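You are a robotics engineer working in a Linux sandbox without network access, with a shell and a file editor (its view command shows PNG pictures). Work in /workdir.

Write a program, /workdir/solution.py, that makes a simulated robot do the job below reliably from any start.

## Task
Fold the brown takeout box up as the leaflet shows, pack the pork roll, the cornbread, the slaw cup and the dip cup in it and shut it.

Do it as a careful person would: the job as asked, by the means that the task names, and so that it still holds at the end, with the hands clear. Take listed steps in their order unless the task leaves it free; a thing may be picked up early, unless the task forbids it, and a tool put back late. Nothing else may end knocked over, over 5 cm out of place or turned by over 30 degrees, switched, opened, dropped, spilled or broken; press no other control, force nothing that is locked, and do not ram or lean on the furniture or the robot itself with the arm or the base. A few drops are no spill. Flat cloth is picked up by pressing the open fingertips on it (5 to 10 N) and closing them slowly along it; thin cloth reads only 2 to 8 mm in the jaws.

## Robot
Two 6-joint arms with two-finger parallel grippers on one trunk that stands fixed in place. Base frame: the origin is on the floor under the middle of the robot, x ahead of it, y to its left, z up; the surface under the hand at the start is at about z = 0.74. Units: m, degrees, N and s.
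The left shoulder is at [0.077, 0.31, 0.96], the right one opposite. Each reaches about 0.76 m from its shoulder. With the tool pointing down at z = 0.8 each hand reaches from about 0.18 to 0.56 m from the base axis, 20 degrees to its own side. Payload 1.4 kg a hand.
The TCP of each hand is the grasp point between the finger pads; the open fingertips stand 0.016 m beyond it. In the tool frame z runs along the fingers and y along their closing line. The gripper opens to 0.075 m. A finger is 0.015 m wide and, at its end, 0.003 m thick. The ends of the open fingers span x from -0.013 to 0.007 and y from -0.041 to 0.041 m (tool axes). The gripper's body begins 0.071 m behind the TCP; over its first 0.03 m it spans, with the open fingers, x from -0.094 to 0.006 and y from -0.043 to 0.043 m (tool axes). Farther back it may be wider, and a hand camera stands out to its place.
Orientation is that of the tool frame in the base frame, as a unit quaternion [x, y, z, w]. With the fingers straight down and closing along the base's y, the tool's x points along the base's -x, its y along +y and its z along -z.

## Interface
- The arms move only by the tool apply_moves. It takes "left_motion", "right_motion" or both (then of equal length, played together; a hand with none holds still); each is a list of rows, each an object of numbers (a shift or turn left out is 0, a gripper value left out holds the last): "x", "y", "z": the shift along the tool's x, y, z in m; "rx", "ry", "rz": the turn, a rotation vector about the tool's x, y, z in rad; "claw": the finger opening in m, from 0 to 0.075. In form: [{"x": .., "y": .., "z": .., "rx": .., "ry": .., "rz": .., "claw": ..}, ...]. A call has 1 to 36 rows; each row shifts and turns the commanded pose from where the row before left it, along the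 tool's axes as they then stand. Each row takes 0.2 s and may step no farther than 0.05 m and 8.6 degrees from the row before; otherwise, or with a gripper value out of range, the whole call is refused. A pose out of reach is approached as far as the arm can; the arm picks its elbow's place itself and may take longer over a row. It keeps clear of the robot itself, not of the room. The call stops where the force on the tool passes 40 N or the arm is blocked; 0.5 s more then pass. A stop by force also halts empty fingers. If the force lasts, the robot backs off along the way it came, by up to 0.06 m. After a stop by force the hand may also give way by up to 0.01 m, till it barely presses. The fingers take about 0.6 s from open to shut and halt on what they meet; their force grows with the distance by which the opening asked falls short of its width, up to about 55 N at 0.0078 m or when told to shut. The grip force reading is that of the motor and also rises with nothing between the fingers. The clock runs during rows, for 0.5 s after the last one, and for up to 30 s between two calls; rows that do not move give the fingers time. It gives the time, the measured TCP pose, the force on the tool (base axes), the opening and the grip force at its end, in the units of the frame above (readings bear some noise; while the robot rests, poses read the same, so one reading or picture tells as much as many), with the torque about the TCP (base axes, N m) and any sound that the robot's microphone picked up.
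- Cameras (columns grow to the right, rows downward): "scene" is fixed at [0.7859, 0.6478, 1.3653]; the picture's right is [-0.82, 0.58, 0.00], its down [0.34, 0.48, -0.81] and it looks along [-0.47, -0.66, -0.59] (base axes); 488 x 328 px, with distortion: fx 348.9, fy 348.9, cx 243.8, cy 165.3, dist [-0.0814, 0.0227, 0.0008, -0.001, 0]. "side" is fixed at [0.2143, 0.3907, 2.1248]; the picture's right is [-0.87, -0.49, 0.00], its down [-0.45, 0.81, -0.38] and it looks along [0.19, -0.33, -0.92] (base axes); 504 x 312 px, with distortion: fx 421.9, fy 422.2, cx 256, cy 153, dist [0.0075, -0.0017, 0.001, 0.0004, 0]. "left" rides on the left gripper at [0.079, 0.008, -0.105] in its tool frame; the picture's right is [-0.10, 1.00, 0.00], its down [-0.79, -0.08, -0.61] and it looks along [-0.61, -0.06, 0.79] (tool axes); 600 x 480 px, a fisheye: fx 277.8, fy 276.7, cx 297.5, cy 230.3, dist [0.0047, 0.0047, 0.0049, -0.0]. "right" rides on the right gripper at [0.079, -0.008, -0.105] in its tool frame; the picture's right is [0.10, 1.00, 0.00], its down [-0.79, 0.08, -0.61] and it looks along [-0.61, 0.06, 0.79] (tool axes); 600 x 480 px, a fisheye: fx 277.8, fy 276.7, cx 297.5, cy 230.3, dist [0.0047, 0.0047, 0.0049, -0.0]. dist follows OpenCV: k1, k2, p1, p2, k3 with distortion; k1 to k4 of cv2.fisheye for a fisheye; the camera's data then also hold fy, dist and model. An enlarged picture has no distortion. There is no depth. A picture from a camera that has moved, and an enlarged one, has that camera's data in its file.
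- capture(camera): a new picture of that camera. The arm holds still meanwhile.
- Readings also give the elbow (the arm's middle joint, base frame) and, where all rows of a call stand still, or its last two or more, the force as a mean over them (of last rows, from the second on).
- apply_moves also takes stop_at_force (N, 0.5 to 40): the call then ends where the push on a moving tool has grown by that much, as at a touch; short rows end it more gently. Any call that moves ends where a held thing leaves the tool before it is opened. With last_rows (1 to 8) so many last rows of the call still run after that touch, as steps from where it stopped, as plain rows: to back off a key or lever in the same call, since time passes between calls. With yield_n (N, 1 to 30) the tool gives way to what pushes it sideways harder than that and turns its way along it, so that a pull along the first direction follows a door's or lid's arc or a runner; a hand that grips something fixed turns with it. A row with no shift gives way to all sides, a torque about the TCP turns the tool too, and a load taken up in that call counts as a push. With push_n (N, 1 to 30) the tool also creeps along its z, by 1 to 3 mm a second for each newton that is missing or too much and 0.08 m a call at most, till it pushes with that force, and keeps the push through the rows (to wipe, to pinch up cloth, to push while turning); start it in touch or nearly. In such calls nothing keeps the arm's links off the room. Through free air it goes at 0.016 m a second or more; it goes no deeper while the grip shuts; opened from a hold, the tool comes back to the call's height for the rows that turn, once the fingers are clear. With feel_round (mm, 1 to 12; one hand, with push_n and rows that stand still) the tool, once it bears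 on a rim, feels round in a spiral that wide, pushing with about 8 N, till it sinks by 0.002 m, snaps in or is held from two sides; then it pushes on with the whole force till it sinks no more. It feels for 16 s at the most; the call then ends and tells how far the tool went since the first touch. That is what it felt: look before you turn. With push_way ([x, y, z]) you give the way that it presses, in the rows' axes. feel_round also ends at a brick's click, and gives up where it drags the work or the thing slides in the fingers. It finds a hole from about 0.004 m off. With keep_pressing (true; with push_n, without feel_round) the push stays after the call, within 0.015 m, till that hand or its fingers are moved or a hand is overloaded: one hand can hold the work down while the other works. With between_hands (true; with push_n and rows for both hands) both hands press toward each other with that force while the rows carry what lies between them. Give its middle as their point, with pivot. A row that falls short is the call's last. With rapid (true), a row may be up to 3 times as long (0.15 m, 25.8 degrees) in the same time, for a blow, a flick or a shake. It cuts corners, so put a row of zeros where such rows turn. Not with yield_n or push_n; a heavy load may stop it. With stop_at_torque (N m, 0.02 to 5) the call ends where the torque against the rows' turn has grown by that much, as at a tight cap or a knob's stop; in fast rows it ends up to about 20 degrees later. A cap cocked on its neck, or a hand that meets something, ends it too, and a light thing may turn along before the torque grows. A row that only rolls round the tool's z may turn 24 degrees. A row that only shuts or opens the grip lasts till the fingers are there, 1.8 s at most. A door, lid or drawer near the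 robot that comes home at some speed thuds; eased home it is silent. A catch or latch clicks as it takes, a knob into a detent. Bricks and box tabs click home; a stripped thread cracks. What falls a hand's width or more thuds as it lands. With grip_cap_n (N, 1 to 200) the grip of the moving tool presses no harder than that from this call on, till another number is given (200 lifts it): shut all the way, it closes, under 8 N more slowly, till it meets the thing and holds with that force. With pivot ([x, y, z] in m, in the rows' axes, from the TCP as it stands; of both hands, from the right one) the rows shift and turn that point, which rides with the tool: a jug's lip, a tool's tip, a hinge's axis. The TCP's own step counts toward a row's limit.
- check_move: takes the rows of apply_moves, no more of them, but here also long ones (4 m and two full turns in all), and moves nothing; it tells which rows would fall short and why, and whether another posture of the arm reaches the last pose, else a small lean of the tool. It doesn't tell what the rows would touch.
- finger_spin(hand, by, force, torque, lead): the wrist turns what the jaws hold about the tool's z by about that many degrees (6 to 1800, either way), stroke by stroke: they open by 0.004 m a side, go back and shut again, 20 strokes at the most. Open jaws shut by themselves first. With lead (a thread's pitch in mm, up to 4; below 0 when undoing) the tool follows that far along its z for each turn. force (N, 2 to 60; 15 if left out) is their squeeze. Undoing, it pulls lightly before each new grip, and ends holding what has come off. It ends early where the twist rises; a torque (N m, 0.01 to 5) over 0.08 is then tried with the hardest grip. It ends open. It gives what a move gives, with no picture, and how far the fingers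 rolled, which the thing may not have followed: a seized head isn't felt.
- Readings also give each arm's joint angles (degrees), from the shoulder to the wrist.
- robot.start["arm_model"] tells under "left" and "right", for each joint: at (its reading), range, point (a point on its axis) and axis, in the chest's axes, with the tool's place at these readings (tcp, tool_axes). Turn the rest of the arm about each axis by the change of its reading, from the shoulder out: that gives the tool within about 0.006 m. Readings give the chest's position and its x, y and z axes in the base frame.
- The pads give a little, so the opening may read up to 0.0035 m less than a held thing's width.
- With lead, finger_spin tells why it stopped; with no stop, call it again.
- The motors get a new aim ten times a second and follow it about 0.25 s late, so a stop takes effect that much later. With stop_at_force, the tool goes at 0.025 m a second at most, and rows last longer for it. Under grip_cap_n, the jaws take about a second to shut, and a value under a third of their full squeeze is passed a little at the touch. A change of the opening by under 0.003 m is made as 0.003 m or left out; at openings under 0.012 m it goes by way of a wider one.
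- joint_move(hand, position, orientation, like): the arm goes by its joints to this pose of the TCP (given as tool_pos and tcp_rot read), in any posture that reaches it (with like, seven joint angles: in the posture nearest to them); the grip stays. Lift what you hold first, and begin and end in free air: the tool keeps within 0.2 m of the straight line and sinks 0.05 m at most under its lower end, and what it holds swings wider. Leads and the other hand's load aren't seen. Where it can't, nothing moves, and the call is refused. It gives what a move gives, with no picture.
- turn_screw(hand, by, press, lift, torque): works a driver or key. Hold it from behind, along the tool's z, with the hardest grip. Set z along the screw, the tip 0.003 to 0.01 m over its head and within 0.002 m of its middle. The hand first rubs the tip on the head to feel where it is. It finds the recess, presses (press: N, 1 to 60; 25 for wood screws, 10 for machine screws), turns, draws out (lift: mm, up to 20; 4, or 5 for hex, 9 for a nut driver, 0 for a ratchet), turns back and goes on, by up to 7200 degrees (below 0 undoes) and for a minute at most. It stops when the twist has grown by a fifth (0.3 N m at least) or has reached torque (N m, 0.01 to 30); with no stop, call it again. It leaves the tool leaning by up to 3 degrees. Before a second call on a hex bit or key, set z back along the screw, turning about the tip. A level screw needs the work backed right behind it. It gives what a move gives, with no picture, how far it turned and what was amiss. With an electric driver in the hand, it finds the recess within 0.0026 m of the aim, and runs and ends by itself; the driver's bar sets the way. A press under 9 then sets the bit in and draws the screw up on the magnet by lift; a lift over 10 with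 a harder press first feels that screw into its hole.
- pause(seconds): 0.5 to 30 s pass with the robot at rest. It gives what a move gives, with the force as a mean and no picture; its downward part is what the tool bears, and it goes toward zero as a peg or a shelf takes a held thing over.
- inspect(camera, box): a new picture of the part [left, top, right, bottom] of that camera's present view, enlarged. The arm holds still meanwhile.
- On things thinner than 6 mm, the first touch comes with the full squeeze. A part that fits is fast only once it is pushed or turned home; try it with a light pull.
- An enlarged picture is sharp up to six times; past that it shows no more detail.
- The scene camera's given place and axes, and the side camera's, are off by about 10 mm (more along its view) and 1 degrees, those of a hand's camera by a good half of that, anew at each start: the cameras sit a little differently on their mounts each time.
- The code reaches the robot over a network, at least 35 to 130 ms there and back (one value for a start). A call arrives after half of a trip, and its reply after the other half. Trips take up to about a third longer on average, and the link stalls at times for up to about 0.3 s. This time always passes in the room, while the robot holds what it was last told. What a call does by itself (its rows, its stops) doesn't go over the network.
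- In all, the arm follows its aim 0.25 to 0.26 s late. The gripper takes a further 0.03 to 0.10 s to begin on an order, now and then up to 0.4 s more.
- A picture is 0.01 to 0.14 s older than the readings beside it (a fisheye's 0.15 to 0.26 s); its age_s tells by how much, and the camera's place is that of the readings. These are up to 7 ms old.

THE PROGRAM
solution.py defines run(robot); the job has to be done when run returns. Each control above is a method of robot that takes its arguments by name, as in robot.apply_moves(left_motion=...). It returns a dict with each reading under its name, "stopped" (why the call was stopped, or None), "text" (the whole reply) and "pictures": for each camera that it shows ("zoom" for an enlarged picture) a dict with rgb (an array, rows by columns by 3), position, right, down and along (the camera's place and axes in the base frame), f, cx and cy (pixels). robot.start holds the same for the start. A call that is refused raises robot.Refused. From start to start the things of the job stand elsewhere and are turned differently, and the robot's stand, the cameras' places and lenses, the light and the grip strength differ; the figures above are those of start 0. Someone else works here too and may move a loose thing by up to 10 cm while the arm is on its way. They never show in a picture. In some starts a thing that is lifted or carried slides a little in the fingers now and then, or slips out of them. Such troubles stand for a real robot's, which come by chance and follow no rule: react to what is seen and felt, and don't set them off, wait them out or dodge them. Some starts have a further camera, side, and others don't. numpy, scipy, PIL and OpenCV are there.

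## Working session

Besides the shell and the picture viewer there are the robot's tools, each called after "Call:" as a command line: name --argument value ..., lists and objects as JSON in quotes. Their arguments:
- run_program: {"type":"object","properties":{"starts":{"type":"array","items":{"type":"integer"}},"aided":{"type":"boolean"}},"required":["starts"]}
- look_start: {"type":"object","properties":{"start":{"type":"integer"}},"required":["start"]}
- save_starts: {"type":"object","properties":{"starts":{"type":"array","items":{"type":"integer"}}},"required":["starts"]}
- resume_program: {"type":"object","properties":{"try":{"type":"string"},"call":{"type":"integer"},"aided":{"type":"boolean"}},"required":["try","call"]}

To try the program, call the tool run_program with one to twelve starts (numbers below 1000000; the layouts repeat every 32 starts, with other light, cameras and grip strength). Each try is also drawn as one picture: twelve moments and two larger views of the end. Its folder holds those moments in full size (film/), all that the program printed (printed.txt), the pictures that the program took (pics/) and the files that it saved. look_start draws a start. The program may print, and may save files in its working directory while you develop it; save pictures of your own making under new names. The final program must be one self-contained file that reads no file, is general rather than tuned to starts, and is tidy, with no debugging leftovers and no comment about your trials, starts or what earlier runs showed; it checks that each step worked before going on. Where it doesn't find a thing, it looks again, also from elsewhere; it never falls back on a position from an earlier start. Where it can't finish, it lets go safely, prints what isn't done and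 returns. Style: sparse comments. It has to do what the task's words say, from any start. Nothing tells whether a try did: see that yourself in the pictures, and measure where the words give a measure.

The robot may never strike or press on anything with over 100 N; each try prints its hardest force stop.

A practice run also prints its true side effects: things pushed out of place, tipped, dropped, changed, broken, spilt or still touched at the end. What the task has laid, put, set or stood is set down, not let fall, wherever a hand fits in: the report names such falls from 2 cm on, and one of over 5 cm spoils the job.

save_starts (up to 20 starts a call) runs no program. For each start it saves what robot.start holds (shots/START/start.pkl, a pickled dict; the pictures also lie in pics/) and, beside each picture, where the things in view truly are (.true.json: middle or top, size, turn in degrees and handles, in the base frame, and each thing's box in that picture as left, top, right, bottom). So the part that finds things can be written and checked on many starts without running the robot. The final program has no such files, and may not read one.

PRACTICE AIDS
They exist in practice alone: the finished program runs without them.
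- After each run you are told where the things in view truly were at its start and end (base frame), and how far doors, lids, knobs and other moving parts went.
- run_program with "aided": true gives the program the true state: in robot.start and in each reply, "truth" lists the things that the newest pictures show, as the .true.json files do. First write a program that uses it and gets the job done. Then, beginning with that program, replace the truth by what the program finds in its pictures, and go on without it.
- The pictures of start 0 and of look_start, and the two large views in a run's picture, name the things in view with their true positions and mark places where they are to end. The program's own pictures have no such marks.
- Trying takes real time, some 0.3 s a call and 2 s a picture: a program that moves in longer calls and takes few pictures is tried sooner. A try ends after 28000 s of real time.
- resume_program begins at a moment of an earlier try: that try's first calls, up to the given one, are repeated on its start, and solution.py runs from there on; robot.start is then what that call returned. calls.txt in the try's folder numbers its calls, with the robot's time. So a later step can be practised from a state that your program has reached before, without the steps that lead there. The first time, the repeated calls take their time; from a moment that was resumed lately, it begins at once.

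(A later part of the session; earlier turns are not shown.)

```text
truly, at the end (base frame, m): brown takeout box middle [0.327, -0.05, 0.742], turned 152.0 degrees; pork roll middle [0.505, 0.226, 0.759], turned 180.0 degrees; brown takeout box inside top [0.327, -0.052, 0.743], turned 152.0 degrees; cornbread middle [0.621, 0.167, 0.757], turned 176.0 degrees; slaw cup middle [0.631, 0.255, 0.76], turned 56.0 degrees; dip cup middle [0.562, 0.316, 0.756], turned 81.0 degrees; brown takeout box wall top middle [0.386, 0.06, 0.785], turned to 56.6 degrees (shut 90.0, open 0.0); brown takeout box right front ear middle [0.305, 0.063, 0.769], turned to 89.0 degrees (shut 90.0, open 0.0); brown takeout box inner wall middle [0.375, 0.039, 0.801], turned to 46.0 degrees (shut 90.0, open 0.0); brown takeout box front wall middle [0.379, 0.046, 0.762], turned to 49.9 degrees (shut 90.0, open 0.0); brown takeout box lid middle [0.218, -0.254, 0.741], turned to 0.0 degrees (shut 90.0, open 0.0); brown takeout box left back ear middle [0.35, -0.164, 0.769], turned to 86.8 degrees (shut 90.0, open 0.0); brown takeout box left lid wing middle [0.32, -0.313, 0.742], turned to 0.4 degrees (shut 90.0, open 0.0); brown takeout box back wall middle [0.272, -0.154, 0.742], turned to -0.0 degrees (shut 90.0, open 0.0); brown takeout box right side middle [0.237, -0.001, 0.768], turned to 87.2 degrees (shut 90.0, open 0.0); brown takeout box left front ear middle [0.434, -0.006, 0.769], turned to 88.9 degrees (shut 90.0, open 0.0)
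truly, parts that move: brown takeout box right side turns from 90 (shut) to 0 (open) degrees: 0 at the start, 0 to 154.8 on the way, 87.2 at the end; brown takeout box right front ear turns from 90 (shut) to 0 (open) degrees: -0 at the start, -56.5 to 163.4 on the way, 89 at the end; brown takeout box front wall turns from 90 (shut) to 0 (open) degrees: -0 at the start, -11.8 to 90.5 on the way, 49.9 at the end; brown takeout box wall top turns from 90 (shut) to 0 (open) degrees: -0 at the start, -0.1 to 98.4 on the way, 56.6 at the end; brown takeout box inner wall turns from 90 (shut) to 0 (open) degrees: -0 at the start, -1 to 85.9 on the way, 46 at the end; brown takeout box back wall turns from 90 (shut) to 0 (open) degrees: -0 at the start, -0.2 to 2.8 on the way, -0 at the end; brown takeout box left side turns from 90 (shut) to 0 (open) degrees: 0 at the start, 0 to 158.8 on the way, 88 at the end; brown takeout box left front ear turns from 90 (shut) to 0 (open) degrees: -0 at the start, -70.4 to 159.1 on the way, 88.9 at the end
Trouble at the step "near": the right arm was held up (stopped in row 2 (right hand): the force on the tool passed its limit at 40 N (the readings are from after the stop); the commanded pose is now the measured one)
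Trouble at the step "inner": the left arm was held up (stopped in row 4 (left hand): the force on the tool passed its limit at 40 N (the readings are from after the stop); the commanded pose is now the measured one)

start 3: the program ran to its end; ended at 1111 s after 821 calls; force stops 0; side effects: none; picture: runs/096_start3/film.png
truly, at the start (base frame, m): brown takeout box middle [0.316, -0.149, 0.741], turned 138.0 degrees; pork roll middle [0.512, 0.174, 0.759], turned -158.0 degrees; brown takeout box inside top [0.315, -0.15, 0.743], turned 138.0 degrees; cornbread middle [0.569, 0.091, 0.757], turned -64.0 degrees; slaw cup middle [0.705, 0.152, 0.76], turned -165.0 degrees; dip cup middle [0.59, -0.09, 0.756], turned -138.0 degrees; brown takeout box front wall middle [0.395, -0.061, 0.741], turned to -0.0 degrees (shut 90.0, open 0.0); brown takeout box right side middle [0.221, -0.063, 0.741], turned to 0.0 degrees (shut 90.0, open 0.0); brown takeout box wall top middle [0.415, -0.039, 0.741], turned to -0.0 degrees (shut 90.0, open 0.0); brown takeout box right front ear middle [0.3, 0.025, 0.741], turned to -0.0 degrees (shut 90.0, open 0.0); brown takeout box inner wall middle [0.435, -0.017, 0.741], turned to -0.0 degrees (shut 90.0, open 0.0); brown takeout box back wall middle [0.236, -0.236, 0.741], turned to -0.0 degrees (shut 90.0, open 0.0); brown takeout box left side middle [0.411, -0.234, 0.741], turned to 0.0 degrees (shut 90.0, open 0.0); brown takeout box left front ear middle [0.49, -0.147, 0.741], turned to -0.0 degrees (shut 90.0, open 0.0); brown takeout box right back ear middle [0.142, -0.15, 0.741], turned to 0.0 degrees (shut 90.0, open 0.0); brown takeout box left back ear middle [0.332, -0.322, 0.741],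 turned to 0.0 degrees (shut 90.0, open 0.0)
truly, at the end (base frame, m): brown takeout box middle [0.398, -0.033, 0.741], turned 136.0 degrees; pork roll middle [0.512, 0.174, 0.759], turned -158.0 degrees; brown takeout box inside top [0.397, -0.034, 0.743], turned 136.0 degrees; cornbread middle [0.57, 0.107, 0.757], turned -65.0 degrees; slaw cup middle [0.705, 0.152, 0.76], turned -165.0 degrees; dip cup middle [0.609, 0.268, 0.756], turned -108.0 degrees; brown takeout box left lid wing middle [0.318, -0.283, 0.742], turned to 0.4 degrees (shut 90.0, open 0.0); brown takeout box left back ear middle [0.387, -0.148, 0.769], turned to 85.9 degrees (shut 90.0, open 0.0); brown takeout box right front ear middle [0.407, 0.084, 0.771], turned to 87.3 degrees (shut 90.0, open 0.0); brown takeout box right side middle [0.323, 0.04, 0.768], turned to 84.4 degrees (shut 90.0, open 0.0); brown takeout box lid middle [0.236, -0.198, 0.742], turned to -0.0 degrees (shut 90.0, open 0.0); brown takeout box back wall middle [0.315, -0.117, 0.742], turned to 0.0 degrees (shut 90.0, open 0.0); brown takeout box inner wall middle [0.466, 0.036, 0.797], turned to 57.6 degrees (shut 90.0, open 0.0); brown takeout box wall top middle [0.484, 0.055, 0.787], turned to 55.0 degrees (shut 90.0, open 0.0); brown takeout box front wall middle [0.473, 0.044, 0.763], turned to 52.3 degrees (shut 90.0, open 0.0); brown takeout box left side middle [0.471, -0.104, 0.768], turned to 89.0 degrees (shut 90.0, open 0.0)
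truly, parts that move: brown takeout box front wall turns from 90 (shut) to 0 (open) degrees: -0 at the start, -0.8 to 91.1 on the way, 52.3 at the end; brown takeout box right side turns from 90 (shut) to 0 (open) degrees: 0 at the start, 0 to 147.4 on the way, 84.4 at the end; brown takeout box wall top turns from 90 (shut) to 0 (open) degrees: -0 at the start, -0.1 to 98.2 on the way, 55 at the end; brown takeout box right front ear turns from 90 (shut) to 0 (open) degrees: -0 at the start, -28.8 to 158.8 on the way, 87.3 at the end; brown takeout box inner wall turns from 90 (shut) to 0 (open) degrees: -0 at the start, -0.5 to 101 on the way, 57.6 at the end; brown takeout box back wall turns from 90 (shut) to 0 (open) degrees: -0 at the start, -0.2 to 0.3 on the way, 0 at the end; brown takeout box left side turns from 90 (shut) to 0 (open) degrees: 0 at the start, 0 to 158.8 on the way, 89 at the end; brown takeout box left front ear turns from 90 (shut) to 0 (open) degrees: -0 at the start, -69.5 to 158.7 on the way, 89.5 at the end
Trouble at the step "near": the left arm was held up (stopped in row 2 (left hand): the arm was blocked (hand on something outside); the commanded pose is now the measured one)
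Trouble at the step "inner": something is in the way of the left hand
Trouble at the step "top": something is in the way of the right hand
Trouble at the step "top": the left arm was held up (stopped in row 2 (left hand): the arm was blocked (hand on something outside); the commanded pose is now the measured one)

start 7: the program ran to its end; ended at 1005 s after 733 calls; force stops 2, the hardest at 41 N; side effects: none; picture: runs/096_start7/film.png
truly, at the start (base frame, m): brown takeout box middle [0.324, -0.173, 0.741], turned 143.0 degrees; pork roll middle [0.688, -0.054, 0.759], turned -154.0 degrees; brown takeout box inside top [0.323, -0.175, 0.743], turned 143.0 degrees; cornbread middle [0.564, 0.089, 0.757], turned 116.0 degrees; slaw cup middle [0.557, -0.166, 0.76], turned 140.0 degrees; dip cup middle [0.543, -0.003, 0.756], turned 26.0 degrees; brown takeout box back wall middle [0.253, -0.268, 0.741], turned to -0.0 degrees (shut 90.0, open 0.0); brown takeout box left side middle [0.427, -0.25, 0.741], turned to 0.0 degrees (shut 90.0, open 0.0); brown takeout box left back ear middle [0.356, -0.344, 0.741], turned to 0.0 degrees (shut 90.0, open 0.0); brown takeout box right side middle [0.221, -0.097, 0.741], turned to 0.0 degrees (shut 90.0, open 0.0); brown takeout box right back ear middle [0.151, -0.191, 0.741], turned to 0.0 degrees (shut 90.0, open 0.0); brown takeout box front wall middle [0.395, -0.079, 0.741], turned to -0.0 degrees (shut 90.0, open 0.0); brown takeout box lid middle [0.186, -0.359, 0.741], turned to 0.0 degrees (shut 90.0, open 0.0); brown takeout box left front ear middle [0.497, -0.156, 0.741], turned to -0.0 degrees (shut 90.0, open 0.0); brown takeout box wall top middle [0.413, -0.055, 0.741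], turned to -0.0 degrees (shut 90.0, open 0.0); brown takeout box left lid wing middle [0.278, -0.432, 0.741], turned to 0.0 degrees (shut 90.0, open 0.0)
truly, at the end (base frame, m): brown takeout box middle [0.36, -0.055, 0.741], turned 137.0 degrees; pork roll middle [0.688, -0.054, 0.759], turned -154.0 degrees; brown takeout box inside top [0.359, -0.056, 0.743], turned 137.0 degrees; cornbread middle [0.564, 0.089, 0.757], turned 116.0 degrees; slaw cup middle [0.588, 0.252, 0.76], turned 170.0 degrees; dip cup middle [0.499, 0.162, 0.756], turned 41.0 degrees; brown takeout box left back ear middle [0.35, -0.171, 0.769], turned to 84.2 degrees (shut 90.0, open 0.0); brown takeout box left lid wing middle [0.285, -0.306, 0.742], turned to 0.5 degrees (shut 90.0, open 0.0); brown takeout box right front ear middle [0.368, 0.06, 0.768], turned to 88.2 degrees (shut 90.0, open 0.0); brown takeout box back wall middle [0.279, -0.141, 0.741], turned to 0.0 degrees (shut 90.0, open 0.0); brown takeout box lid middle [0.201, -0.223, 0.742], turned to -0.0 degrees (shut 90.0, open 0.0); brown takeout box right side middle [0.286, 0.015, 0.768], turned to 90.4 degrees (shut 90.0, open 0.0); brown takeout box left side middle [0.434, -0.125, 0.768], turned to 88.5 degrees (shut 90.0, open 0.0); brown takeout box inner wall middle [0.428, 0.018, 0.802], turned to 43.8 degrees (shut 90.0, open 0.0); brown takeout box wall top middle [0.444, 0.035, 0.787], turned to 56.5 degrees (shut 90.0, open 0.0); brown takeout box right back ear middle [0.244, -0.072, 0.768], turned to 82.4 degrees (shut 90.0, open 0.0)
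truly, parts that move: brown takeout box back wall turns from 90 (shut) to 0 (open) degrees: -0 at the start, -0.3 to 0.4 on the way, 0 at the end; brown takeout box left side turns from 90 (shut) to 0 (open) degrees: 0 at the start, 0 to 158.7 on the way, 88.5 at the end; brown takeout box left back ear turns from 90 (shut) to 0 (open) degrees: 0 at the start, -69.9 to 151.3 on the way, 84.2 at the end; brown takeout box right side turns from 90 (shut) to 0 (open) degrees: 0 at the start, 0 to 159 on the way, 90.4 at the end; brown takeout box right back ear turns from 90 (shut) to 0 (open) degrees: 0 at the start, -70.9 to 148.5 on the way, 82.4 at the end; brown takeout box front wall turns from 90 (shut) to 0 (open) degrees: -0 at the start, -0.4 to 90.5 on the way, 51.9 at the end; brown takeout box lid turns from 90 (shut) to 0 (open) degrees: 0 at the start, -0.2 to 0.1 on the way, -0 at the end; brown takeout box left front ear turns from 90 (shut) to 0 (open) degrees: -0 at the start, -69.9 to 163.8 on the way, 91.6 at the end
Trouble at the step "far": the right arm was held up (stopped in row 2 (right hand): the force on the tool passed its limit at 40 N (the readings are from after the stop); the commanded pose is now the measured one)
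Trouble at the step "far back ear": something is in the way of the left hand
Trouble at the step "top": the left arm was held up (stopped in row 2 (left hand): the force on the tool passed its limit at 41 N (the readings are from after the stop); the commanded pose is now the measured one)
Stopped: the step "top" does not succeed. Not done: top, pack, far wing, near wing, flap, back, shut.

start 10: the program ran to its end; ended at 1249 s after 869 calls; force stops 0; side effects: takeout right back ear is still touched; picture: runs/096_start10/film.png
truly, at the start (base frame, m): brown takeout box middle [0.312, -0.218, 0.741], turned 149.0 degrees; pork roll middle [0.624, 0.074, 0.759], turned -140.0 degrees; brown takeout box inside top [0.311, -0.22, 0.743], turned 149.0 degrees; cornbread middle [0.643, -0.043, 0.757], turned -152.0 degrees; slaw cup middle [0.523, -0.024, 0.76], turned 13.0 degrees; dip cup middle [0.43, 0.037, 0.756], turned -69.0 degrees; brown takeout box right front ear middle [0.262, -0.052, 0.741], turned to -0.0 degrees (shut 90.0, open 0.0); brown takeout box back wall middle [0.251, -0.32, 0.741], turned to -0.0 degrees (shut 90.0, open 0.0); brown takeout box left side middle [0.422, -0.284, 0.741], turned to 0.0 degrees (shut 90.0, open 0.0); brown takeout box inner wall middle [0.402, -0.066, 0.741], turned to -0.0 degrees (shut 90.0, open 0.0); brown takeout box front wall middle [0.372, -0.117, 0.741], turned to -0.0 degrees (shut 90.0, open 0.0); brown takeout box right side middle [0.201, -0.153, 0.741], turned to 0.0 degrees (shut 90.0, open 0.0); brown takeout box wall top middle [0.387, -0.091, 0.741], turned to -0.0 degrees (shut 90.0, open 0.0); brown takeout box left back ear middle [0.362, -0.385, 0.741],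 turned to 0.0 degrees (shut 90.0, open 0.0); brown takeout box left front ear middle [0.482, -0.183, 0.741], turned to -0.0 degrees (shut 90.0, open 0.0); brown takeout box right back ear middle [0.142, -0.254, 0.741], turned to 0.0 degrees (shut 90.0, open 0.0)
truly, at the end (base frame, m): brown takeout box middle [0.277, -0.147, 0.742], turned 137.0 degrees; pork roll middle [0.299, -0.454, 0.759], turned -98.0 degrees; brown takeout box inside top [0.276, -0.148, 0.743], turned 137.0 degrees; cornbread middle [0.677, -0.049, 0.757], turned -153.0 degrees; slaw cup middle [0.6, 0.265, 0.76], turned 43.0 degrees; dip cup middle [0.676, 0.204, 0.756], turned -39.0 degrees; brown takeout box left back ear middle [0.27, -0.266, 0.772], turned to 84.9 degrees (shut 90.0, open 0.0); brown takeout box right front ear middle [0.284, -0.029, 0.772], turned to 85.6 degrees (shut 90.0, open 0.0); brown takeout box left side middle [0.354, -0.219, 0.768], turned to 81.9 degrees (shut 90.0, open 0.0); brown takeout box back wall middle [0.196, -0.233, 0.741], turned to 0.0 degrees (shut 90.0, open 0.0); brown takeout box right side middle [0.2, -0.075, 0.768], turned to 82.3 degrees (shut 90.0, open 0.0); brown takeout box right back ear middle [0.163, -0.157, 0.772], turned to 95.6 degrees (shut 90.0, open 0.0); brown takeout box inner wall middle [0.398, -0.018, 0.746], turned to 0.3 degrees (shut 90.0, open 0.0); brown takeout box wall top middle [0.379, -0.039, 0.742], turned to 7.8 degrees (shut 90.0, open 0.0); brown takeout box left front ear middle [0.394, -0.134, 0.772], turned to 85.8 degrees (shut 90.0, open 0.0); brown takeout box front wall middle [0.358, -0.061, 0.742], turned to -0.2 degrees (shut 90.0, open 0.0)
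truly, parts that move: brown takeout box right front ear turns from 90 (shut) to 0 (open) degrees: -0 at the start, -68.6 to 156 on the way, 85.6 at the end; brown takeout box back wall turns from 90 (shut) to 0 (open) degrees: -0 at the start, -0.4 to 0.2 on the way, 0 at the end; brown takeout box left side turns from 90 (shut) to 0 (open) degrees: 0 at the start, 0 to 160.2 on the way, 81.9 at the end; brown takeout box inner wall turns from 90 (shut) to 0 (open) degrees: -0 at the start, -1.3 to 14.7 on the way, 0.3 at the end; brown takeout box front wall turns from 90 (shut) to 0 (open) degrees: -0 at the start, -1 to 0.3 on the way, -0.2 at the end; brown takeout box right side turns from 90 (shut) to 0 (open) degrees: 0 at the start, 0 to 158.8 on the way, 82.3 at the end; brown takeout box wall top turns from 90 (shut) to 0 (open) degrees: -0 at the start, -0.4 to 31.3 on the way, 7.8 at the end; brown takeout box left back ear turns from 90 (shut) to 0 (open) degrees: 0 at the start, -74.8 to 154.5 on the way, 84.9 at the end
Trouble at the step "inner": there is no room for the pork roll
Trouble at the step "inner": there is no room for the pork roll
Trouble at the step "inner": there is no room for the pork roll
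Trouble at the step "inner": the inner panel stays flat
Trouble at the step "inner": the inner panel stays flat

start 13: the program ran to its end; ended at 1123 s after 821 calls; force stops 1, the hardest at 40 N; side effects: none; picture: runs/096_start13/film.png
truly, at the start (base frame, m): brown takeout box middle [0.377, -0.191, 0.741], turned 163.0 degrees; pork roll middle [0.382, 0.208, 0.759], turned -75.0 degrees; brown takeout box inside top [0.376, -0.193, 0.743], turned 163.0 degrees; cornbread middle [0.304, 0.086, 0.757], turned -40.0 degrees; slaw cup middle [0.593, 0.108, 0.76], turned -60.0 degrees; dip cup middle [0.645, 0.248, 0.756], turned 37.0 degrees; brown takeout box right side middle [0.254, -0.153, 0.741], turned to 0.0 degrees (shut 90.0, open 0.0); brown takeout box right front ear middle [0.289, -0.041, 0.741], turned to -0.0 degrees (shut 90.0, open 0.0); brown takeout box front wall middle [0.412, -0.078, 0.741], turned to -0.0 degrees (shut 90.0, open 0.0); brown takeout box wall top middle [0.421, -0.05, 0.741], turned to -0.0 degrees (shut 90.0, open 0.0); brown takeout box inner wall middle [0.429, -0.022, 0.741], turned to -0.0 degrees (shut 90.0, open 0.0); brown takeout box right back ear middle [0.22, -0.266, 0.741], turned to 0.0 degrees (shut 90.0, open 0.0); brown takeout box back wall middle [0.342, -0.304, 0.741], turned to -0.0 degrees (shut 90.0, open 0.0); brown takeout box left side middle [0.499, -0.229, 0.741], turned to 0.0 degrees (shut 90.0, open 0.0); brown takeout box left front ear middle [0.534, -0.117, 0.741], turned to -0.0 degrees (shut 90.0, open 0.0); brown takeout box left back ear middle [0.464, -0.342, 0.741], turned to 0.0 degrees (shut 90.0, open 0.0)
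truly, at the end (base frame, m): brown takeout box middle [0.4, -0.158, 0.741], turned -168.0 degrees; pork roll middle [0.382, 0.208, 0.759], turned -75.0 degrees; brown takeout box inside top [0.4, -0.16, 0.743], turned -168.0 degrees; cornbread middle [0.284, 0.191, 0.757], turned -39.0 degrees; slaw cup middle [0.593, 0.108, 0.76], turned -60.0 degrees; dip cup middle [0.645, 0.248, 0.756], turned 37.0 degrees; brown takeout box inner wall middle [0.379, -0.06, 0.8], turned to 72.6 degrees (shut 90.0, open 0.0); brown takeout box wall top middle [0.374, -0.037, 0.787], turned to 33.1 degrees (shut 90.0, open 0.0); brown takeout box right back ear middle [0.347, -0.261, 0.769], turned to 87.9 degrees (shut 90.0, open 0.0); brown takeout box left front ear middle [0.454, -0.056, 0.77], turned to 88.2 degrees (shut 90.0, open 0.0); brown takeout box front wall middle [0.378, -0.053, 0.763], turned to 52.4 degrees (shut 90.0, open 0.0); brown takeout box right lid wing middle [0.333, -0.413, 0.742], turned to 0.2 degrees (shut 90.0, open 0.0); brown takeout box back wall middle [0.425, -0.274, 0.742], turned to 0.0 degrees (shut 90.0, open 0.0); brown takeout box right side middle [0.3, -0.18, 0.768], turned to 88.6 degrees (shut 90.0, open 0.0); brown takeout box right front ear middle [0.31, -0.087, 0.769], turned to 88.8 degrees (shut 90.0, open 0.0); brown takeout box lid middle [0.448, -0.385, 0.742], turned to -0.1 degrees (shut 90.0, open 0.0)
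truly, parts that move: brown takeout box right side turns from 90 (shut) to 0 (open) degrees: 0 at the start, 0 to 152.6 on the way, 88.6 at the end; brown takeout box right front ear turns from 90 (shut) to 0 (open) degrees: -0 at the start, -49.5 to 159 on the way, 88.8 at the end; brown takeout box front wall turns from 90 (shut) to 0 (open) degrees: -0 at the start, -1.1 to 91.4 on the way, 52.4 at the end; brown takeout box wall top turns from 90 (shut) to 0 (open) degrees: -0 at the start, -0.1 to 58.8 on the way, 33.1 at the end; brown takeout box inner wall turns from 90 (shut) to 0 (open) degrees: -0 at the start, -0.5 to 125.4 on the way, 72.6 at the end; brown takeout box right back ear turns from 90 (shut) to 0 (open) degrees: 0 at the start, -49.5 to 158.9 on the way, 87.9 at the end; brown takeout box back wall turns from 90 (shut) to 0 (open) degrees: -0 at the start, -0.3 to 0.7 on the way, 0 at the end; brown takeout box left side turns from 90 (shut) to 0 (open) degrees: 0 at the start, 0 to 157.4 on the way, 86.8 at the end
Trouble at the step "far": the far panel stays flat
Trouble at the step "far": the right arm was held up (stopped in row 4 (right hand): the arm was blocked (hand on something outside); the commanded pose is now the measured one)
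Trouble at the step "top": the left arm was held up (stopped in row 2 (left hand): the force on the tool passed its limit at 40 N (the readings are from after the stop); the commanded pose is now the measured one)

start 2: the program ran to its end; ended at 1098 s after 687 calls; force stops 0; side effects: none; picture: runs/096_start2/film.png
truly, at the start (base frame, m): brown takeout box middle [0.401, -0.172, 0.741], turned 170.0 degrees; pork roll middle [0.318, 0.206, 0.759], turned -44.0 degrees; brown takeout box inside top [0.4, -0.173, 0.743], turned 170.0 degrees; cornbread middle [0.296, 0.055, 0.757], turned -118.0 degrees; slaw cup middle [0.565, 0.136, 0.76], turned 70.0 degrees; dip cup middle [0.423, 0.18, 0.756], turned 178.0 degrees; brown takeout box right side middle [0.274, -0.15, 0.741], turned to 0.0 degrees (shut 90.0, open 0.0); brown takeout box right front ear middle [0.294, -0.034, 0.741], turned to -0.0 degrees (shut 90.0, open 0.0); brown takeout box front wall middle [0.421, -0.055, 0.741], turned to -0.0 degrees (shut 90.0, open 0.0); brown takeout box right back ear middle [0.254, -0.266, 0.741], turned to 0.0 degrees (shut 90.0, open 0.0); brown takeout box wall top middle [0.426, -0.026, 0.741], turned to -0.0 degrees (shut 90.0, open 0.0); brown takeout box inner wall middle [0.431, 0.003, 0.741], turned to -0.0 degrees (shut 90.0, open 0.0); brown takeout box back wall middle [0.381, -0.288, 0.741], turned to -0.0 degrees (shut 90.0, open 0.0); brown takeout box left side middle [0.527, -0.193, 0.741], turned to 0.0 degrees (shut 90.0, open 0.0); brown takeout box left front ear middle [0.547, -0.077, 0.741], turned to -0.0 degrees (shut 90.0, open 0.0); brown takeout box right lid wing middle [0.245, -0.383, 0.741], turned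 to 0.0 degrees (shut 90.0, open 0.0)
truly, at the end (base frame, m): brown takeout box middle [0.407, -0.027, 0.741], turned 164.0 degrees; pork roll middle [0.668, 0.204, 0.759], turned -44.0 degrees; brown takeout box inside top [0.406, -0.029, 0.743], turned 164.0 degrees; cornbread middle [0.532, 0.311, 0.757], turned -113.0 degrees; slaw cup middle [0.427, 0.312, 0.76], turned 85.0 degrees; dip cup middle [0.545, 0.224, 0.756], turned -166.0 degrees; brown takeout box left lid wing middle [0.457, -0.285, 0.742], turned to 0.1 degrees (shut 90.0, open 0.0); brown takeout box inner wall middle [0.454, 0.144, 0.742], turned to -0.0 degrees (shut 90.0, open 0.0); brown takeout box right front ear middle [0.356, 0.079, 0.773], turned to 88.4 degrees (shut 90.0, open 0.0); brown takeout box lid middle [0.344, -0.25, 0.742], turned to -0.0 degrees (shut 90.0, open 0.0); brown takeout box wall top middle [0.447, 0.115, 0.742], turned to -0.0 degrees (shut 90.0, open 0.0); brown takeout box left back ear middle [0.456, -0.135, 0.772], turned to 86.2 degrees (shut 90.0, open 0.0); brown takeout box front wall middle [0.438, 0.087, 0.742], turned to 0.1 degrees (shut 90.0, open 0.0); brown takeout box back wall middle [0.375, -0.141, 0.742], turned to 0.0 degrees (shut 90.0, open 0.0); brown takeout box lid flap middle [0.315, -0.355, 0.742], turned to 0.0 degrees (shut 90.0, open 0.0); brown takeout box left front ear middle [0.504, 0.039, 0.772], turned to 86.2 degrees (shut 90.0, open 0.0)
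truly, parts that move: brown takeout box right side turns from 90 (shut) to 0 (open) degrees: 0 at the start, 0 to 154.7 on the way, 79 at the end; brown takeout box right front ear turns from 90 (shut) to 0 (open) degrees: -0 at the start, -55.1 to 157.4 on the way, 88.4 at the end; brown takeout box front wall turns from 90 (shut) to 0 (open) degrees: -0 at the start, -0 to 0.3 on the way, 0.1 at the end; brown takeout box right back ear turns from 90 (shut) to 0 (open) degrees: 0 at the start, -55.1 to 0.2 on the way, -23.7 at the end; brown takeout box wall top turns from 90 (shut) to 0 (open) degrees: -0 at the start, -0 to -0 on the way, -0 at the end; brown takeout box inner wall turns from 90 (shut) to 0 (open) degrees: -0 at the start, -0 to -0 on the way, -0 at the end; brown takeout box back wall turns from 90 (shut) to 0 (open) degrees: -0 at the start, -0.3 to 0.3 on the way, 0 at the end; brown takeout box left side turns from 90 (shut) to 0 (open) degrees: 0 at the start, 0 to 158.7 on the way, 81.6 at the end
Trouble at the step "far": the right arm was held up (out of reach)
Trouble at the step "far back ear": the right arm was held up (out of reach)

start 5: the program ran to its end; ended at 790 s after 571 calls; force stops 0; side effects: none; picture: runs/096_start5/film.png
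truly, at the start (base frame, m): brown takeout box middle [0.412, -0.205, 0.741], turned 143.0 degrees; pork roll middle [0.384, 0.271, 0.759], turned 57.0 degrees; brown takeout box inside top [0.411, -0.207, 0.743], turned 143.0 degrees; cornbread middle [0.324, 0.106, 0.757], turned -144.0 degrees; slaw cup middle [0.645, 0.132, 0.76], turned 96.0 degrees; dip cup middle [0.46, 0.072, 0.756], turned 153.0 degrees; brown takeout box right side middle [0.31, -0.127, 0.741], turned to 0.0 degrees (shut 90.0, open 0.0); brown takeout box right front ear middle [0.382, -0.034, 0.741], turned to -0.0 degrees (shut 90.0, open 0.0); brown takeout box right back ear middle [0.239, -0.221, 0.741], turned to 0.0 degrees (shut 90.0, open 0.0); brown takeout box front wall middle [0.484, -0.111, 0.741], turned to -0.0 degrees (shut 90.0, open 0.0); brown takeout box back wall middle [0.34, -0.299, 0.741], turned to -0.0 degrees (shut 90.0, open 0.0); brown takeout box wall top middle [0.502, -0.088, 0.741], turned to -0.0 degrees (shut 90.0, open 0.0); brown takeout box inner wall middle [0.52, -0.064, 0.741], turned to -0.0 degrees (shut 90.0, open 0.0); brown takeout box right lid wing middle [0.176, -0.32, 0.741], turned to 0.0 degrees (shut 90.0, open 0.0); brown takeout box left side middle [0.514, -0.283, 0.741], turned to 0.0 degrees (shut 90.0, open 0.0); brown takeout box lid middle [0.271, -0.389, 0.741], turned to -0.0 degrees (shut 90.0, open 0.0)
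truly, at the end (base frame, m): brown takeout box middle [0.378, 0.091, 0.741], turned -173.0 degrees; pork roll middle [0.394, 0.037, 0.762], turned 7.0 degrees; brown takeout box inside top [0.378, 0.09, 0.743], turned -173.0 degrees; cornbread middle [0.431, 0.133, 0.76], turned -173.0 degrees; slaw cup middle [0.319, 0.116, 0.763], turned 118.0 degrees; dip cup middle [0.377, 0.122, 0.759], turned 177.0 degrees; brown takeout box left side middle [0.505, 0.108, 0.742], turned to 0.2 degrees (shut 90.0, open 0.0); brown takeout box front wall middle [0.363, 0.209, 0.742], turned to 0.1 degrees (shut 90.0, open 0.0); brown takeout box right side middle [0.277, 0.079, 0.768], turned to 89.1 degrees (shut 90.0, open 0.0); brown takeout box left front ear middle [0.49, 0.224, 0.742], turned to 0.1 degrees (shut 90.0, open 0.0); brown takeout box wall top middle [0.359, 0.238, 0.742], turned to -0.1 degrees (shut 90.0, open 0.0); brown takeout box back wall middle [0.393, -0.026, 0.741], turned to 0.0 degrees (shut 90.0, open 0.0); brown takeout box left back ear middle [0.52, -0.009, 0.742], turned to 0.3 degrees (shut 90.0, open 0.0); brown takeout box right front ear middle [0.247, 0.188, 0.768], turned to -33.2 degrees (shut 90.0, open 0.0); brown takeout box inner wall middle [0.356, 0.268, 0.742], turned to -0.0 degrees (shut 90.0, open 0.0); brown takeout box right back ear middle [0.276, -0.035, 0.768], turned to -32.9 degrees (shut 90.0, open 0.0)
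truly, parts that move: brown takeout box right side turns from 90 (shut) to 0 (open) degrees: 0 at the start, 0 to 159 on the way, 89.1 at the end; brown takeout box right front ear turns from 90 (shut) to 0 (open) degrees: -0 at the start, -71.2 to -0 on the way, -33.2 at the end; brown takeout box right back ear turns from 90 (shut) to 0 (open) degrees: 0 at the start, -71.2 to 0.1 on the way, -32.9 at the end; brown takeout box front wall turns from 90 (shut) to 0 (open) degrees: -0 at the start, -0 to 0.3 on the way, 0.1 at the end; brown takeout box back wall turns from 90 (shut) to 0 (open) degrees: -0 at the start, -0.1 to 0.1 on the way, 0 at the end; brown takeout box wall top turns from 90 (shut) to 0 (open) degrees: -0 at the start, -0.1 to -0 on the way, -0.1 at the end; brown takeout box inner wall turns from 90 (shut) to 0 (open) degrees: -0 at the start, -0 to -0 on the way, -0 at the end; brown takeout box right lid wing turns from 90 (shut) to 0 (open) degrees: 0 at the start, 0 to 67.4 on the way, 65.1 at the end
Stopped: the step "near wing" does not succeed. Not done: near wing, flap, back.

start 9: the program ran to its end; ended at 965 s after 658 calls; force stops 0; side effects: none; picture: runs/096_start9/film.png
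truly, at the start (base frame, m): brown takeout box middle [0.449, 0.086, 0.741], turned -177.0 degrees; pork roll middle [0.354, 0.489, 0.759], turned -103.0 degrees; brown takeout box inside top [0.449, 0.084, 0.743], turned -177.0 degrees; cornbread middle [0.329, 0.351, 0.757], turned -164.0 degrees; slaw cup middle [0.585, 0.473, 0.76], turned -68.0 degrees; dip cup middle [0.425, 0.362, 0.756], turned 15.0 degrees; brown takeout box right back ear middle [0.328, -0.038, 0.741], turned to 0.0 degrees (shut 90.0, open 0.0); brown takeout box right side middle [0.321, 0.079, 0.741], turned to 0.0 degrees (shut 90.0, open 0.0); brown takeout box right lid wing middle [0.344, -0.155, 0.741], turned to 0.0 degrees (shut 90.0, open 0.0); brown takeout box back wall middle [0.455, -0.032, 0.741], turned to -0.0 degrees (shut 90.0, open 0.0); brown takeout box right front ear middle [0.315, 0.196, 0.741], turned to -0.0 degrees (shut 90.0, open 0.0); brown takeout box lid middle [0.462, -0.145, 0.741], turned to 0.0 degrees (shut 90.0, open 0.0); brown takeout box inner wall middle [0.44, 0.263, 0.741], turned to -0.0 degrees (shut 90.0, open 0.0); brown takeout box wall top middle [0.441, 0.234, 0.741], turned to -0.0 degrees (shut 90.0, open 0.0); brown takeout box front wall middle [0.443, 0.204, 0.741], turned to -0.0 degrees (shut 90.0, open 0.0); brown takeout box left back ear middle [0.583, -0.025, 0.741], turned to 0.0 degrees (shut 90.0, open 0.0)
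truly, at the end (base frame, m): brown takeout box middle [0.405, 0.136, 0.741], turned 179.0 degrees; pork roll middle [0.404, 0.08, 0.762], turned 179.0 degrees; brown takeout box inside top [0.405, 0.134, 0.743], turned 179.0 degrees; cornbread middle [0.458, 0.167, 0.76], turned 179.0 degrees; slaw cup middle [0.349, 0.168, 0.763], turned -113.0 degrees; dip cup middle [0.403, 0.164, 0.759], turned -15.0 degrees; brown takeout box right side middle [0.301, 0.137, 0.768], turned to 85.9 degrees (shut 90.0, open 0.0); brown takeout box back wall middle [0.403, 0.019, 0.75], turned to 19.3 degrees (shut 90.0, open 0.0); brown takeout box right back ear middle [0.287, 0.023, 0.767], turned to -26.2 degrees (shut 90.0, open 0.0); brown takeout box left side middle [0.533, 0.134, 0.742], turned to 0.7 degrees (shut 90.0, open 0.0); brown takeout box lid flap middle [0.4, -0.174, 0.835], turned to 61.2 degrees (shut 90.0, open 0.0); brown takeout box front wall middle [0.406, 0.254, 0.742], turned to 0.0 degrees (shut 90.0, open 0.0); brown takeout box left back ear middle [0.531, 0.017, 0.742], turned to 0.3 degrees (shut 90.0, open 0.0); brown takeout box left lid wing middle [0.498, -0.086, 0.807], turned to 91.6 degrees (shut 90.0, open 0.0); brown takeout box lid middle [0.402, -0.088, 0.786], turned to -1.1 degrees (shut 90.0, open 0.0); brown takeout box right front ear middle [0.29, 0.252, 0.767], turned to -26.3 degrees (shut 90.0, open 0.0)
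truly, parts that move: brown takeout box right back ear turns from 90 (shut) to 0 (open) degrees: 0 at the start, -56.8 to 0.2 on the way, -26.2 at the end; brown takeout box right side turns from 90 (shut) to 0 (open) degrees: 0 at the start, 0 to 154.8 on the way, 85.9 at the end; brown takeout box right lid wing turns from 90 (shut) to 0 (open) degrees: 0 at the start, 0 to 163.3 on the way, 92.8 at the end; brown takeout box back wall turns from 90 (shut) to 0 (open) degrees: -0 at the start, -0.2 to 54.7 on the way, 19.3 at the end; brown takeout box right front ear turns from 90 (shut) to 0 (open) degrees: -0 at the start, -56.9 to -0 on the way, -26.3 at the end; brown takeout box lid turns from 90 (shut) to 0 (open) degrees: 0 at the start, -1.1 to 4.9 on the way, -1.1 at the end; brown takeout box inner wall turns from 90 (shut) to 0 (open) degrees: -0 at the start, -0 to -0 on the way, -0 at the end; brown takeout box wall top turns from 90 (shut) to 0 (open) degrees: -0 at the start, -0 to -0 on the way, -0 at the end

start 12: the program ran to its end; ended at 1137 s after 850 calls; force stops 1, the hardest at 40 N; side effects: none; picture: runs/096_start12/film.png
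truly, at the start (base frame, m): brown takeout box middle [0.282, -0.106, 0.741], turned 141.0 degrees; pork roll middle [0.557, 0.206, 0.759], turned 175.0 degrees; brown takeout box inside top [0.281, -0.108, 0.743], turned 141.0 degrees; cornbread middle [0.578, 0.048, 0.757], turned 26.0 degrees; slaw cup middle [0.7, 0.055, 0.76], turned -96.0 degrees; dip cup middle [0.404, 0.147, 0.756], turned -171.0 degrees; brown takeout box inner wall middle [0.395, 0.031, 0.741], turned to -0.0 degrees (shut 90.0, open 0.0); brown takeout box right front ear middle [0.258, 0.066, 0.741], turned to -0.0 degrees (shut 90.0, open 0.0); brown takeout box wall top middle [0.376, 0.008, 0.741], turned to -0.0 degrees (shut 90.0, open 0.0); brown takeout box front wall middle [0.357, -0.015, 0.741], turned to -0.0 degrees (shut 90.0, open 0.0); brown takeout box right side middle [0.183, -0.025, 0.741], turned to 0.0 degrees (shut 90.0, open 0.0); brown takeout box back wall middle [0.207, -0.198, 0.741], turned to -0.0 degrees (shut 90.0, open 0.0); brown takeout box left side middle [0.381, -0.187, 0.741], turned to 0.0 degrees (shut 90.0, open 0.0); brown takeout box right back ear middle [0.109, -0.116, 0.741], turned to 0.0 degrees (shut 90.0, open 0.0); brown takeout box left back ear middle [0.307, -0.278, 0.741], turned to 0.0 degrees (shut 90.0, open 0.0); brown takeout box left front ear middle [0.456, -0.096, 0.741], turned to -0.0 degrees (shut 90.0, open 0.0)
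truly, at the end (base frame, m): brown takeout box middle [0.434, -0.019, 0.741], turned 151.0 degrees; pork roll middle [0.403, -0.069, 0.762], turned 149.0 degrees; brown takeout box inside top [0.433, -0.02, 0.743], turned 151.0 degrees; cornbread middle [0.501, -0.025, 0.76], turned -31.0 degrees; slaw cup middle [0.398, 0.036, 0.763], turned -97.0 degrees; dip cup middle [0.452, 0.005, 0.759], turned -171.0 degrees; brown takeout box lid flap middle [0.28, -0.291, 0.831], turned to 56.0 degrees (shut 90.0, open 0.0); brown takeout box right back ear middle [0.275, -0.059, 0.767], turned to -32.3 degrees (shut 90.0, open 0.0); brown takeout box right lid wing middle [0.242, -0.165, 0.805], turned to 94.2 degrees (shut 90.0, open 0.0); brown takeout box lid middle [0.323, -0.214, 0.784], turned to -1.2 degrees (shut 90.0, open 0.0); brown takeout box right side middle [0.345, 0.032, 0.768], turned to 87.6 degrees (shut 90.0, open 0.0); brown takeout box left lid wing middle [0.409, -0.259, 0.805], turned to 92.3 degrees (shut 90.0, open 0.0); brown takeout box back wall middle [0.376, -0.12, 0.75], turned to 18.6 degrees (shut 90.0, open 0.0); brown takeout box right front ear middle [0.388, 0.138, 0.767], turned to -30.1 degrees (shut 90.0, open 0.0); brown takeout box front wall middle [0.492, 0.084, 0.742], turned to 0.1 degrees (shut 90.0, open 0.0); brown takeout box left back ear middle [0.487, -0.184, 0.742], turned to 0.2 degrees (shut 90.0, open 0.0)
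truly, parts that move: brown takeout box inner wall turns from 90 (shut) to 0 (open) degrees: -0 at the start, -0 to -0 on the way, -0 at the end; brown takeout box right front ear turns from 90 (shut) to 0 (open) degrees: -0 at the start, -62.4 to -0 on the way, -30.1 at the end; brown takeout box wall top turns from 90 (shut) to 0 (open) degrees: -0 at the start, -0.1 to -0 on the way, -0.1 at the end; brown takeout box front wall turns from 90 (shut) to 0 (open) degrees: -0 at the start, -0 to 0.3 on the way, 0.1 at the end; brown takeout box right side turns from 90 (shut) to 0 (open) degrees: 0 at the start, 0 to 158 on the way, 87.6 at the end; brown takeout box back wall turns from 90 (shut) to 0 (open) degrees: -0 at the start, -0.1 to 53.3 on the way, 18.6 at the end; brown takeout box left side turns from 90 (shut) to 0 (open) degrees: 0 at the start, 0 to 0.6 on the way, 0.6 at the end; brown takeout box right back ear turns from 90 (shut) to 0 (open) degrees: 0 at the start, -68.2 to 0.2 on the way, -32.3 at the end
Trouble at the step "near": the right arm was held up (out of reach)
Trouble at the step "near": the right arm was held up (stopped in row 2 (right hand): the force on the tool passed its limit at 40 N (the readings are from after the stop); the commanded pose is now the measured one)
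Trouble at the step "pack": something is in the way of the left hand
Trouble at the step "back": something is in the way of the left hand
Trouble at the step "back": something is in the way of the left hand

start 21: the program ran to its end; ended at 763 s after 594 calls; force stops 0; side effects: none; picture: runs/096_start21/film.png
truly, at the start (base frame, m): brown takeout box middle [0.431, -0.234, 0.741], turned 158.0 degrees; pork roll middle [0.47, 0.246, 0.759], turned -88.0 degrees; brown takeout box inside top [0.43, -0.235, 0.743], turned 158.0 degrees; cornbread middle [0.472, 0.067, 0.757], turned -177.0 degrees; slaw cup middle [0.568, 0.14, 0.76], turned -71.0 degrees; dip cup middle [0.581, -0.006, 0.756], turned 109.0 degrees; brown takeout box right side middle [0.312, -0.187, 0.741], turned to 0.0 degrees (shut 90.0, open 0.0); brown takeout box right front ear middle [0.355, -0.077, 0.741], turned to -0.0 degrees (shut 90.0, open 0.0); brown takeout box right back ear middle [0.269, -0.296, 0.741], turned to 0.0 degrees (shut 90.0, open 0.0); brown takeout box front wall middle [0.474, -0.124, 0.741], turned to -0.0 degrees (shut 90.0, open 0.0); brown takeout box wall top middle [0.485, -0.096, 0.741], turned to -0.0 degrees (shut 90.0, open 0.0); brown takeout box inner wall middle [0.496, -0.069, 0.741], turned to -0.0 degrees (shut 90.0, open 0.0); brown takeout box back wall middle [0.387, -0.344, 0.741], turned to -0.0 degrees (shut 90.0, open 0.0); brown takeout box right lid wing middle [0.235, -0.409, 0.741], turned to 0.0 degrees (shut 90.0, open 0.0); brown takeout box left side middle [0.55, -0.281, 0.741], turned to 0.0 degrees (shut 90.0, open 0.0); brown takeout box left front ear middle [0.593, -0.171, 0.741], turned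 to -0.0 degrees (shut 90.0, open 0.0)
truly, at the end (base frame, m): brown takeout box middle [0.487, 0.099, 0.741], turned 172.0 degrees; pork roll middle [0.481, 0.048, 0.762], turned 171.0 degrees; brown takeout box inside top [0.487, 0.097, 0.743], turned 172.0 degrees; cornbread middle [0.437, 0.147, 0.76], turned 165.0 degrees; slaw cup middle [0.557, 0.126, 0.763], turned -101.0 degrees; dip cup middle [0.505, 0.132, 0.759], turned 101.0 degrees; brown takeout box right side middle [0.383, 0.113, 0.768], turned to 83.2 degrees (shut 90.0, open 0.0); brown takeout box lid flap middle [0.445, -0.209, 0.833], turned to 62.1 degrees (shut 90.0, open 0.0); brown takeout box right front ear middle [0.392, 0.229, 0.767], turned to -13.1 degrees (shut 90.0, open 0.0); brown takeout box right back ear middle [0.361, -0.002, 0.767], turned to -13.2 degrees (shut 90.0, open 0.0); brown takeout box front wall middle [0.503, 0.216, 0.742], turned to 0.0 degrees (shut 90.0, open 0.0); brown takeout box back wall middle [0.471, -0.017, 0.75], turned to 18.9 degrees (shut 90.0, open 0.0); brown takeout box wall top middle [0.507, 0.245, 0.742], turned to -0.0 degrees (shut 90.0, open 0.0); brown takeout box lid middle [0.457, -0.124, 0.785], turned to -1.2 degrees (shut 90.0, open 0.0); brown takeout box right lid wing middle [0.362, -0.108, 0.806], turned to 94.2 degrees (shut 90.0, open 0.0); brown takeout box left lid wing middle [0.552, -0.134, 0.806], turned to 94.0 degrees (shut 90.0, open 0.0)
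truly, parts that move: brown takeout box right side turns from 90 (shut) to 0 (open) degrees: 0 at the start, 0 to 147.1 on the way, 83.2 at the end; brown takeout box right front ear turns from 90 (shut) to 0 (open) degrees: -0 at the start, -28.7 to -0 on the way, -13.1 at the end; brown takeout box right back ear turns from 90 (shut) to 0 (open) degrees: 0 at the start, -28.7 to 0.1 on the way, -13.2 at the end; brown takeout box front wall turns from 90 (shut) to 0 (open) degrees: -0 at the start, -0 to 0.2 on the way, 0 at the end; brown takeout box wall top turns from 90 (shut) to 0 (open) degrees: -0 at the start, -0 to -0 on the way, -0 at the end; brown takeout box inner wall turns from 90 (shut) to 0 (open) degrees: -0 at the start, -0 to -0 on the way, -0 at the end; brown takeout box back wall turns from 90 (shut) to 0 (open) degrees: -0 at the start, -0.2 to 54.4 on the way, 18.9 at the end; brown takeout box right lid wing turns from 90 (shut) to 0 (open) degrees: 0 at the start, 0 to 163.8 on the way, 94.2 at the end
Trouble at the step "pack": something is in the way of the left hand
```

```bash
cd /workdir; ls; wc -l src/*; cat x_mix.txt; cat lg.sh
```

```text
blank.png
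build.py
dbg
dev
ed.py
f26.err
f4.err
fmap.py
fmap26.txt
fmap4.txt
found.pkl
geo.py
last.sh
lay.py
lay2.py
layouts.pkl
lg.sh
lint.py
lock
log.txt
m.png
m2.png
mk.sh
mock.py
mock1.txt
mock_src.py
mont.py
nip3.py
nipstat.py
nt.py
obs.pkl
old
ov.py
pics
res.sh
runs
shots
smap.py
solution.py
src
src_091
src_092
src_095
src_bak1
src_bak2
start0
t.py
t1.py
t2.py
t3.py
t4.py
t5.py
t_dip.py
t_ear.py
t_emap.py
t_fit.py
t_food.py
t_front.py
t_look.py
t_ov.py
t_scan.py
t_tint.py
t_vis.py
tools
tp.py
tv.py
x_mix.txt
x_nip.txt
x_nip2.txt
x_nip3.txt
x_nip4.txt
x_roll.txt
   163 src/a_core.py
   355 src/b_model.py
   355 src/c_see.py
   230 src/d_arm.py
   736 src/e_plan.py
   199 src/f_cell.py
   420 src/g_hands.py
   219 src/h_job.py
  2677 total
TRIES = 3
TROUBLES = 6
HALT = lambda job, step: TAP.t > 1080
def EXTRA(job):
    global STAGES
    if layout_of(TAP.start) in (5, 9, 12, 21):
        STAGES = ('near',), ('pack',), LID_STEPS
    job.work()
#!/bin/bash
# lg.sh run start : log without the bulky lines
grep -vE '^ (tips|misfit|fixed|table|blank|\[)' runs/$1_start$2/log.txt | cut -c1-${3:-200}
```

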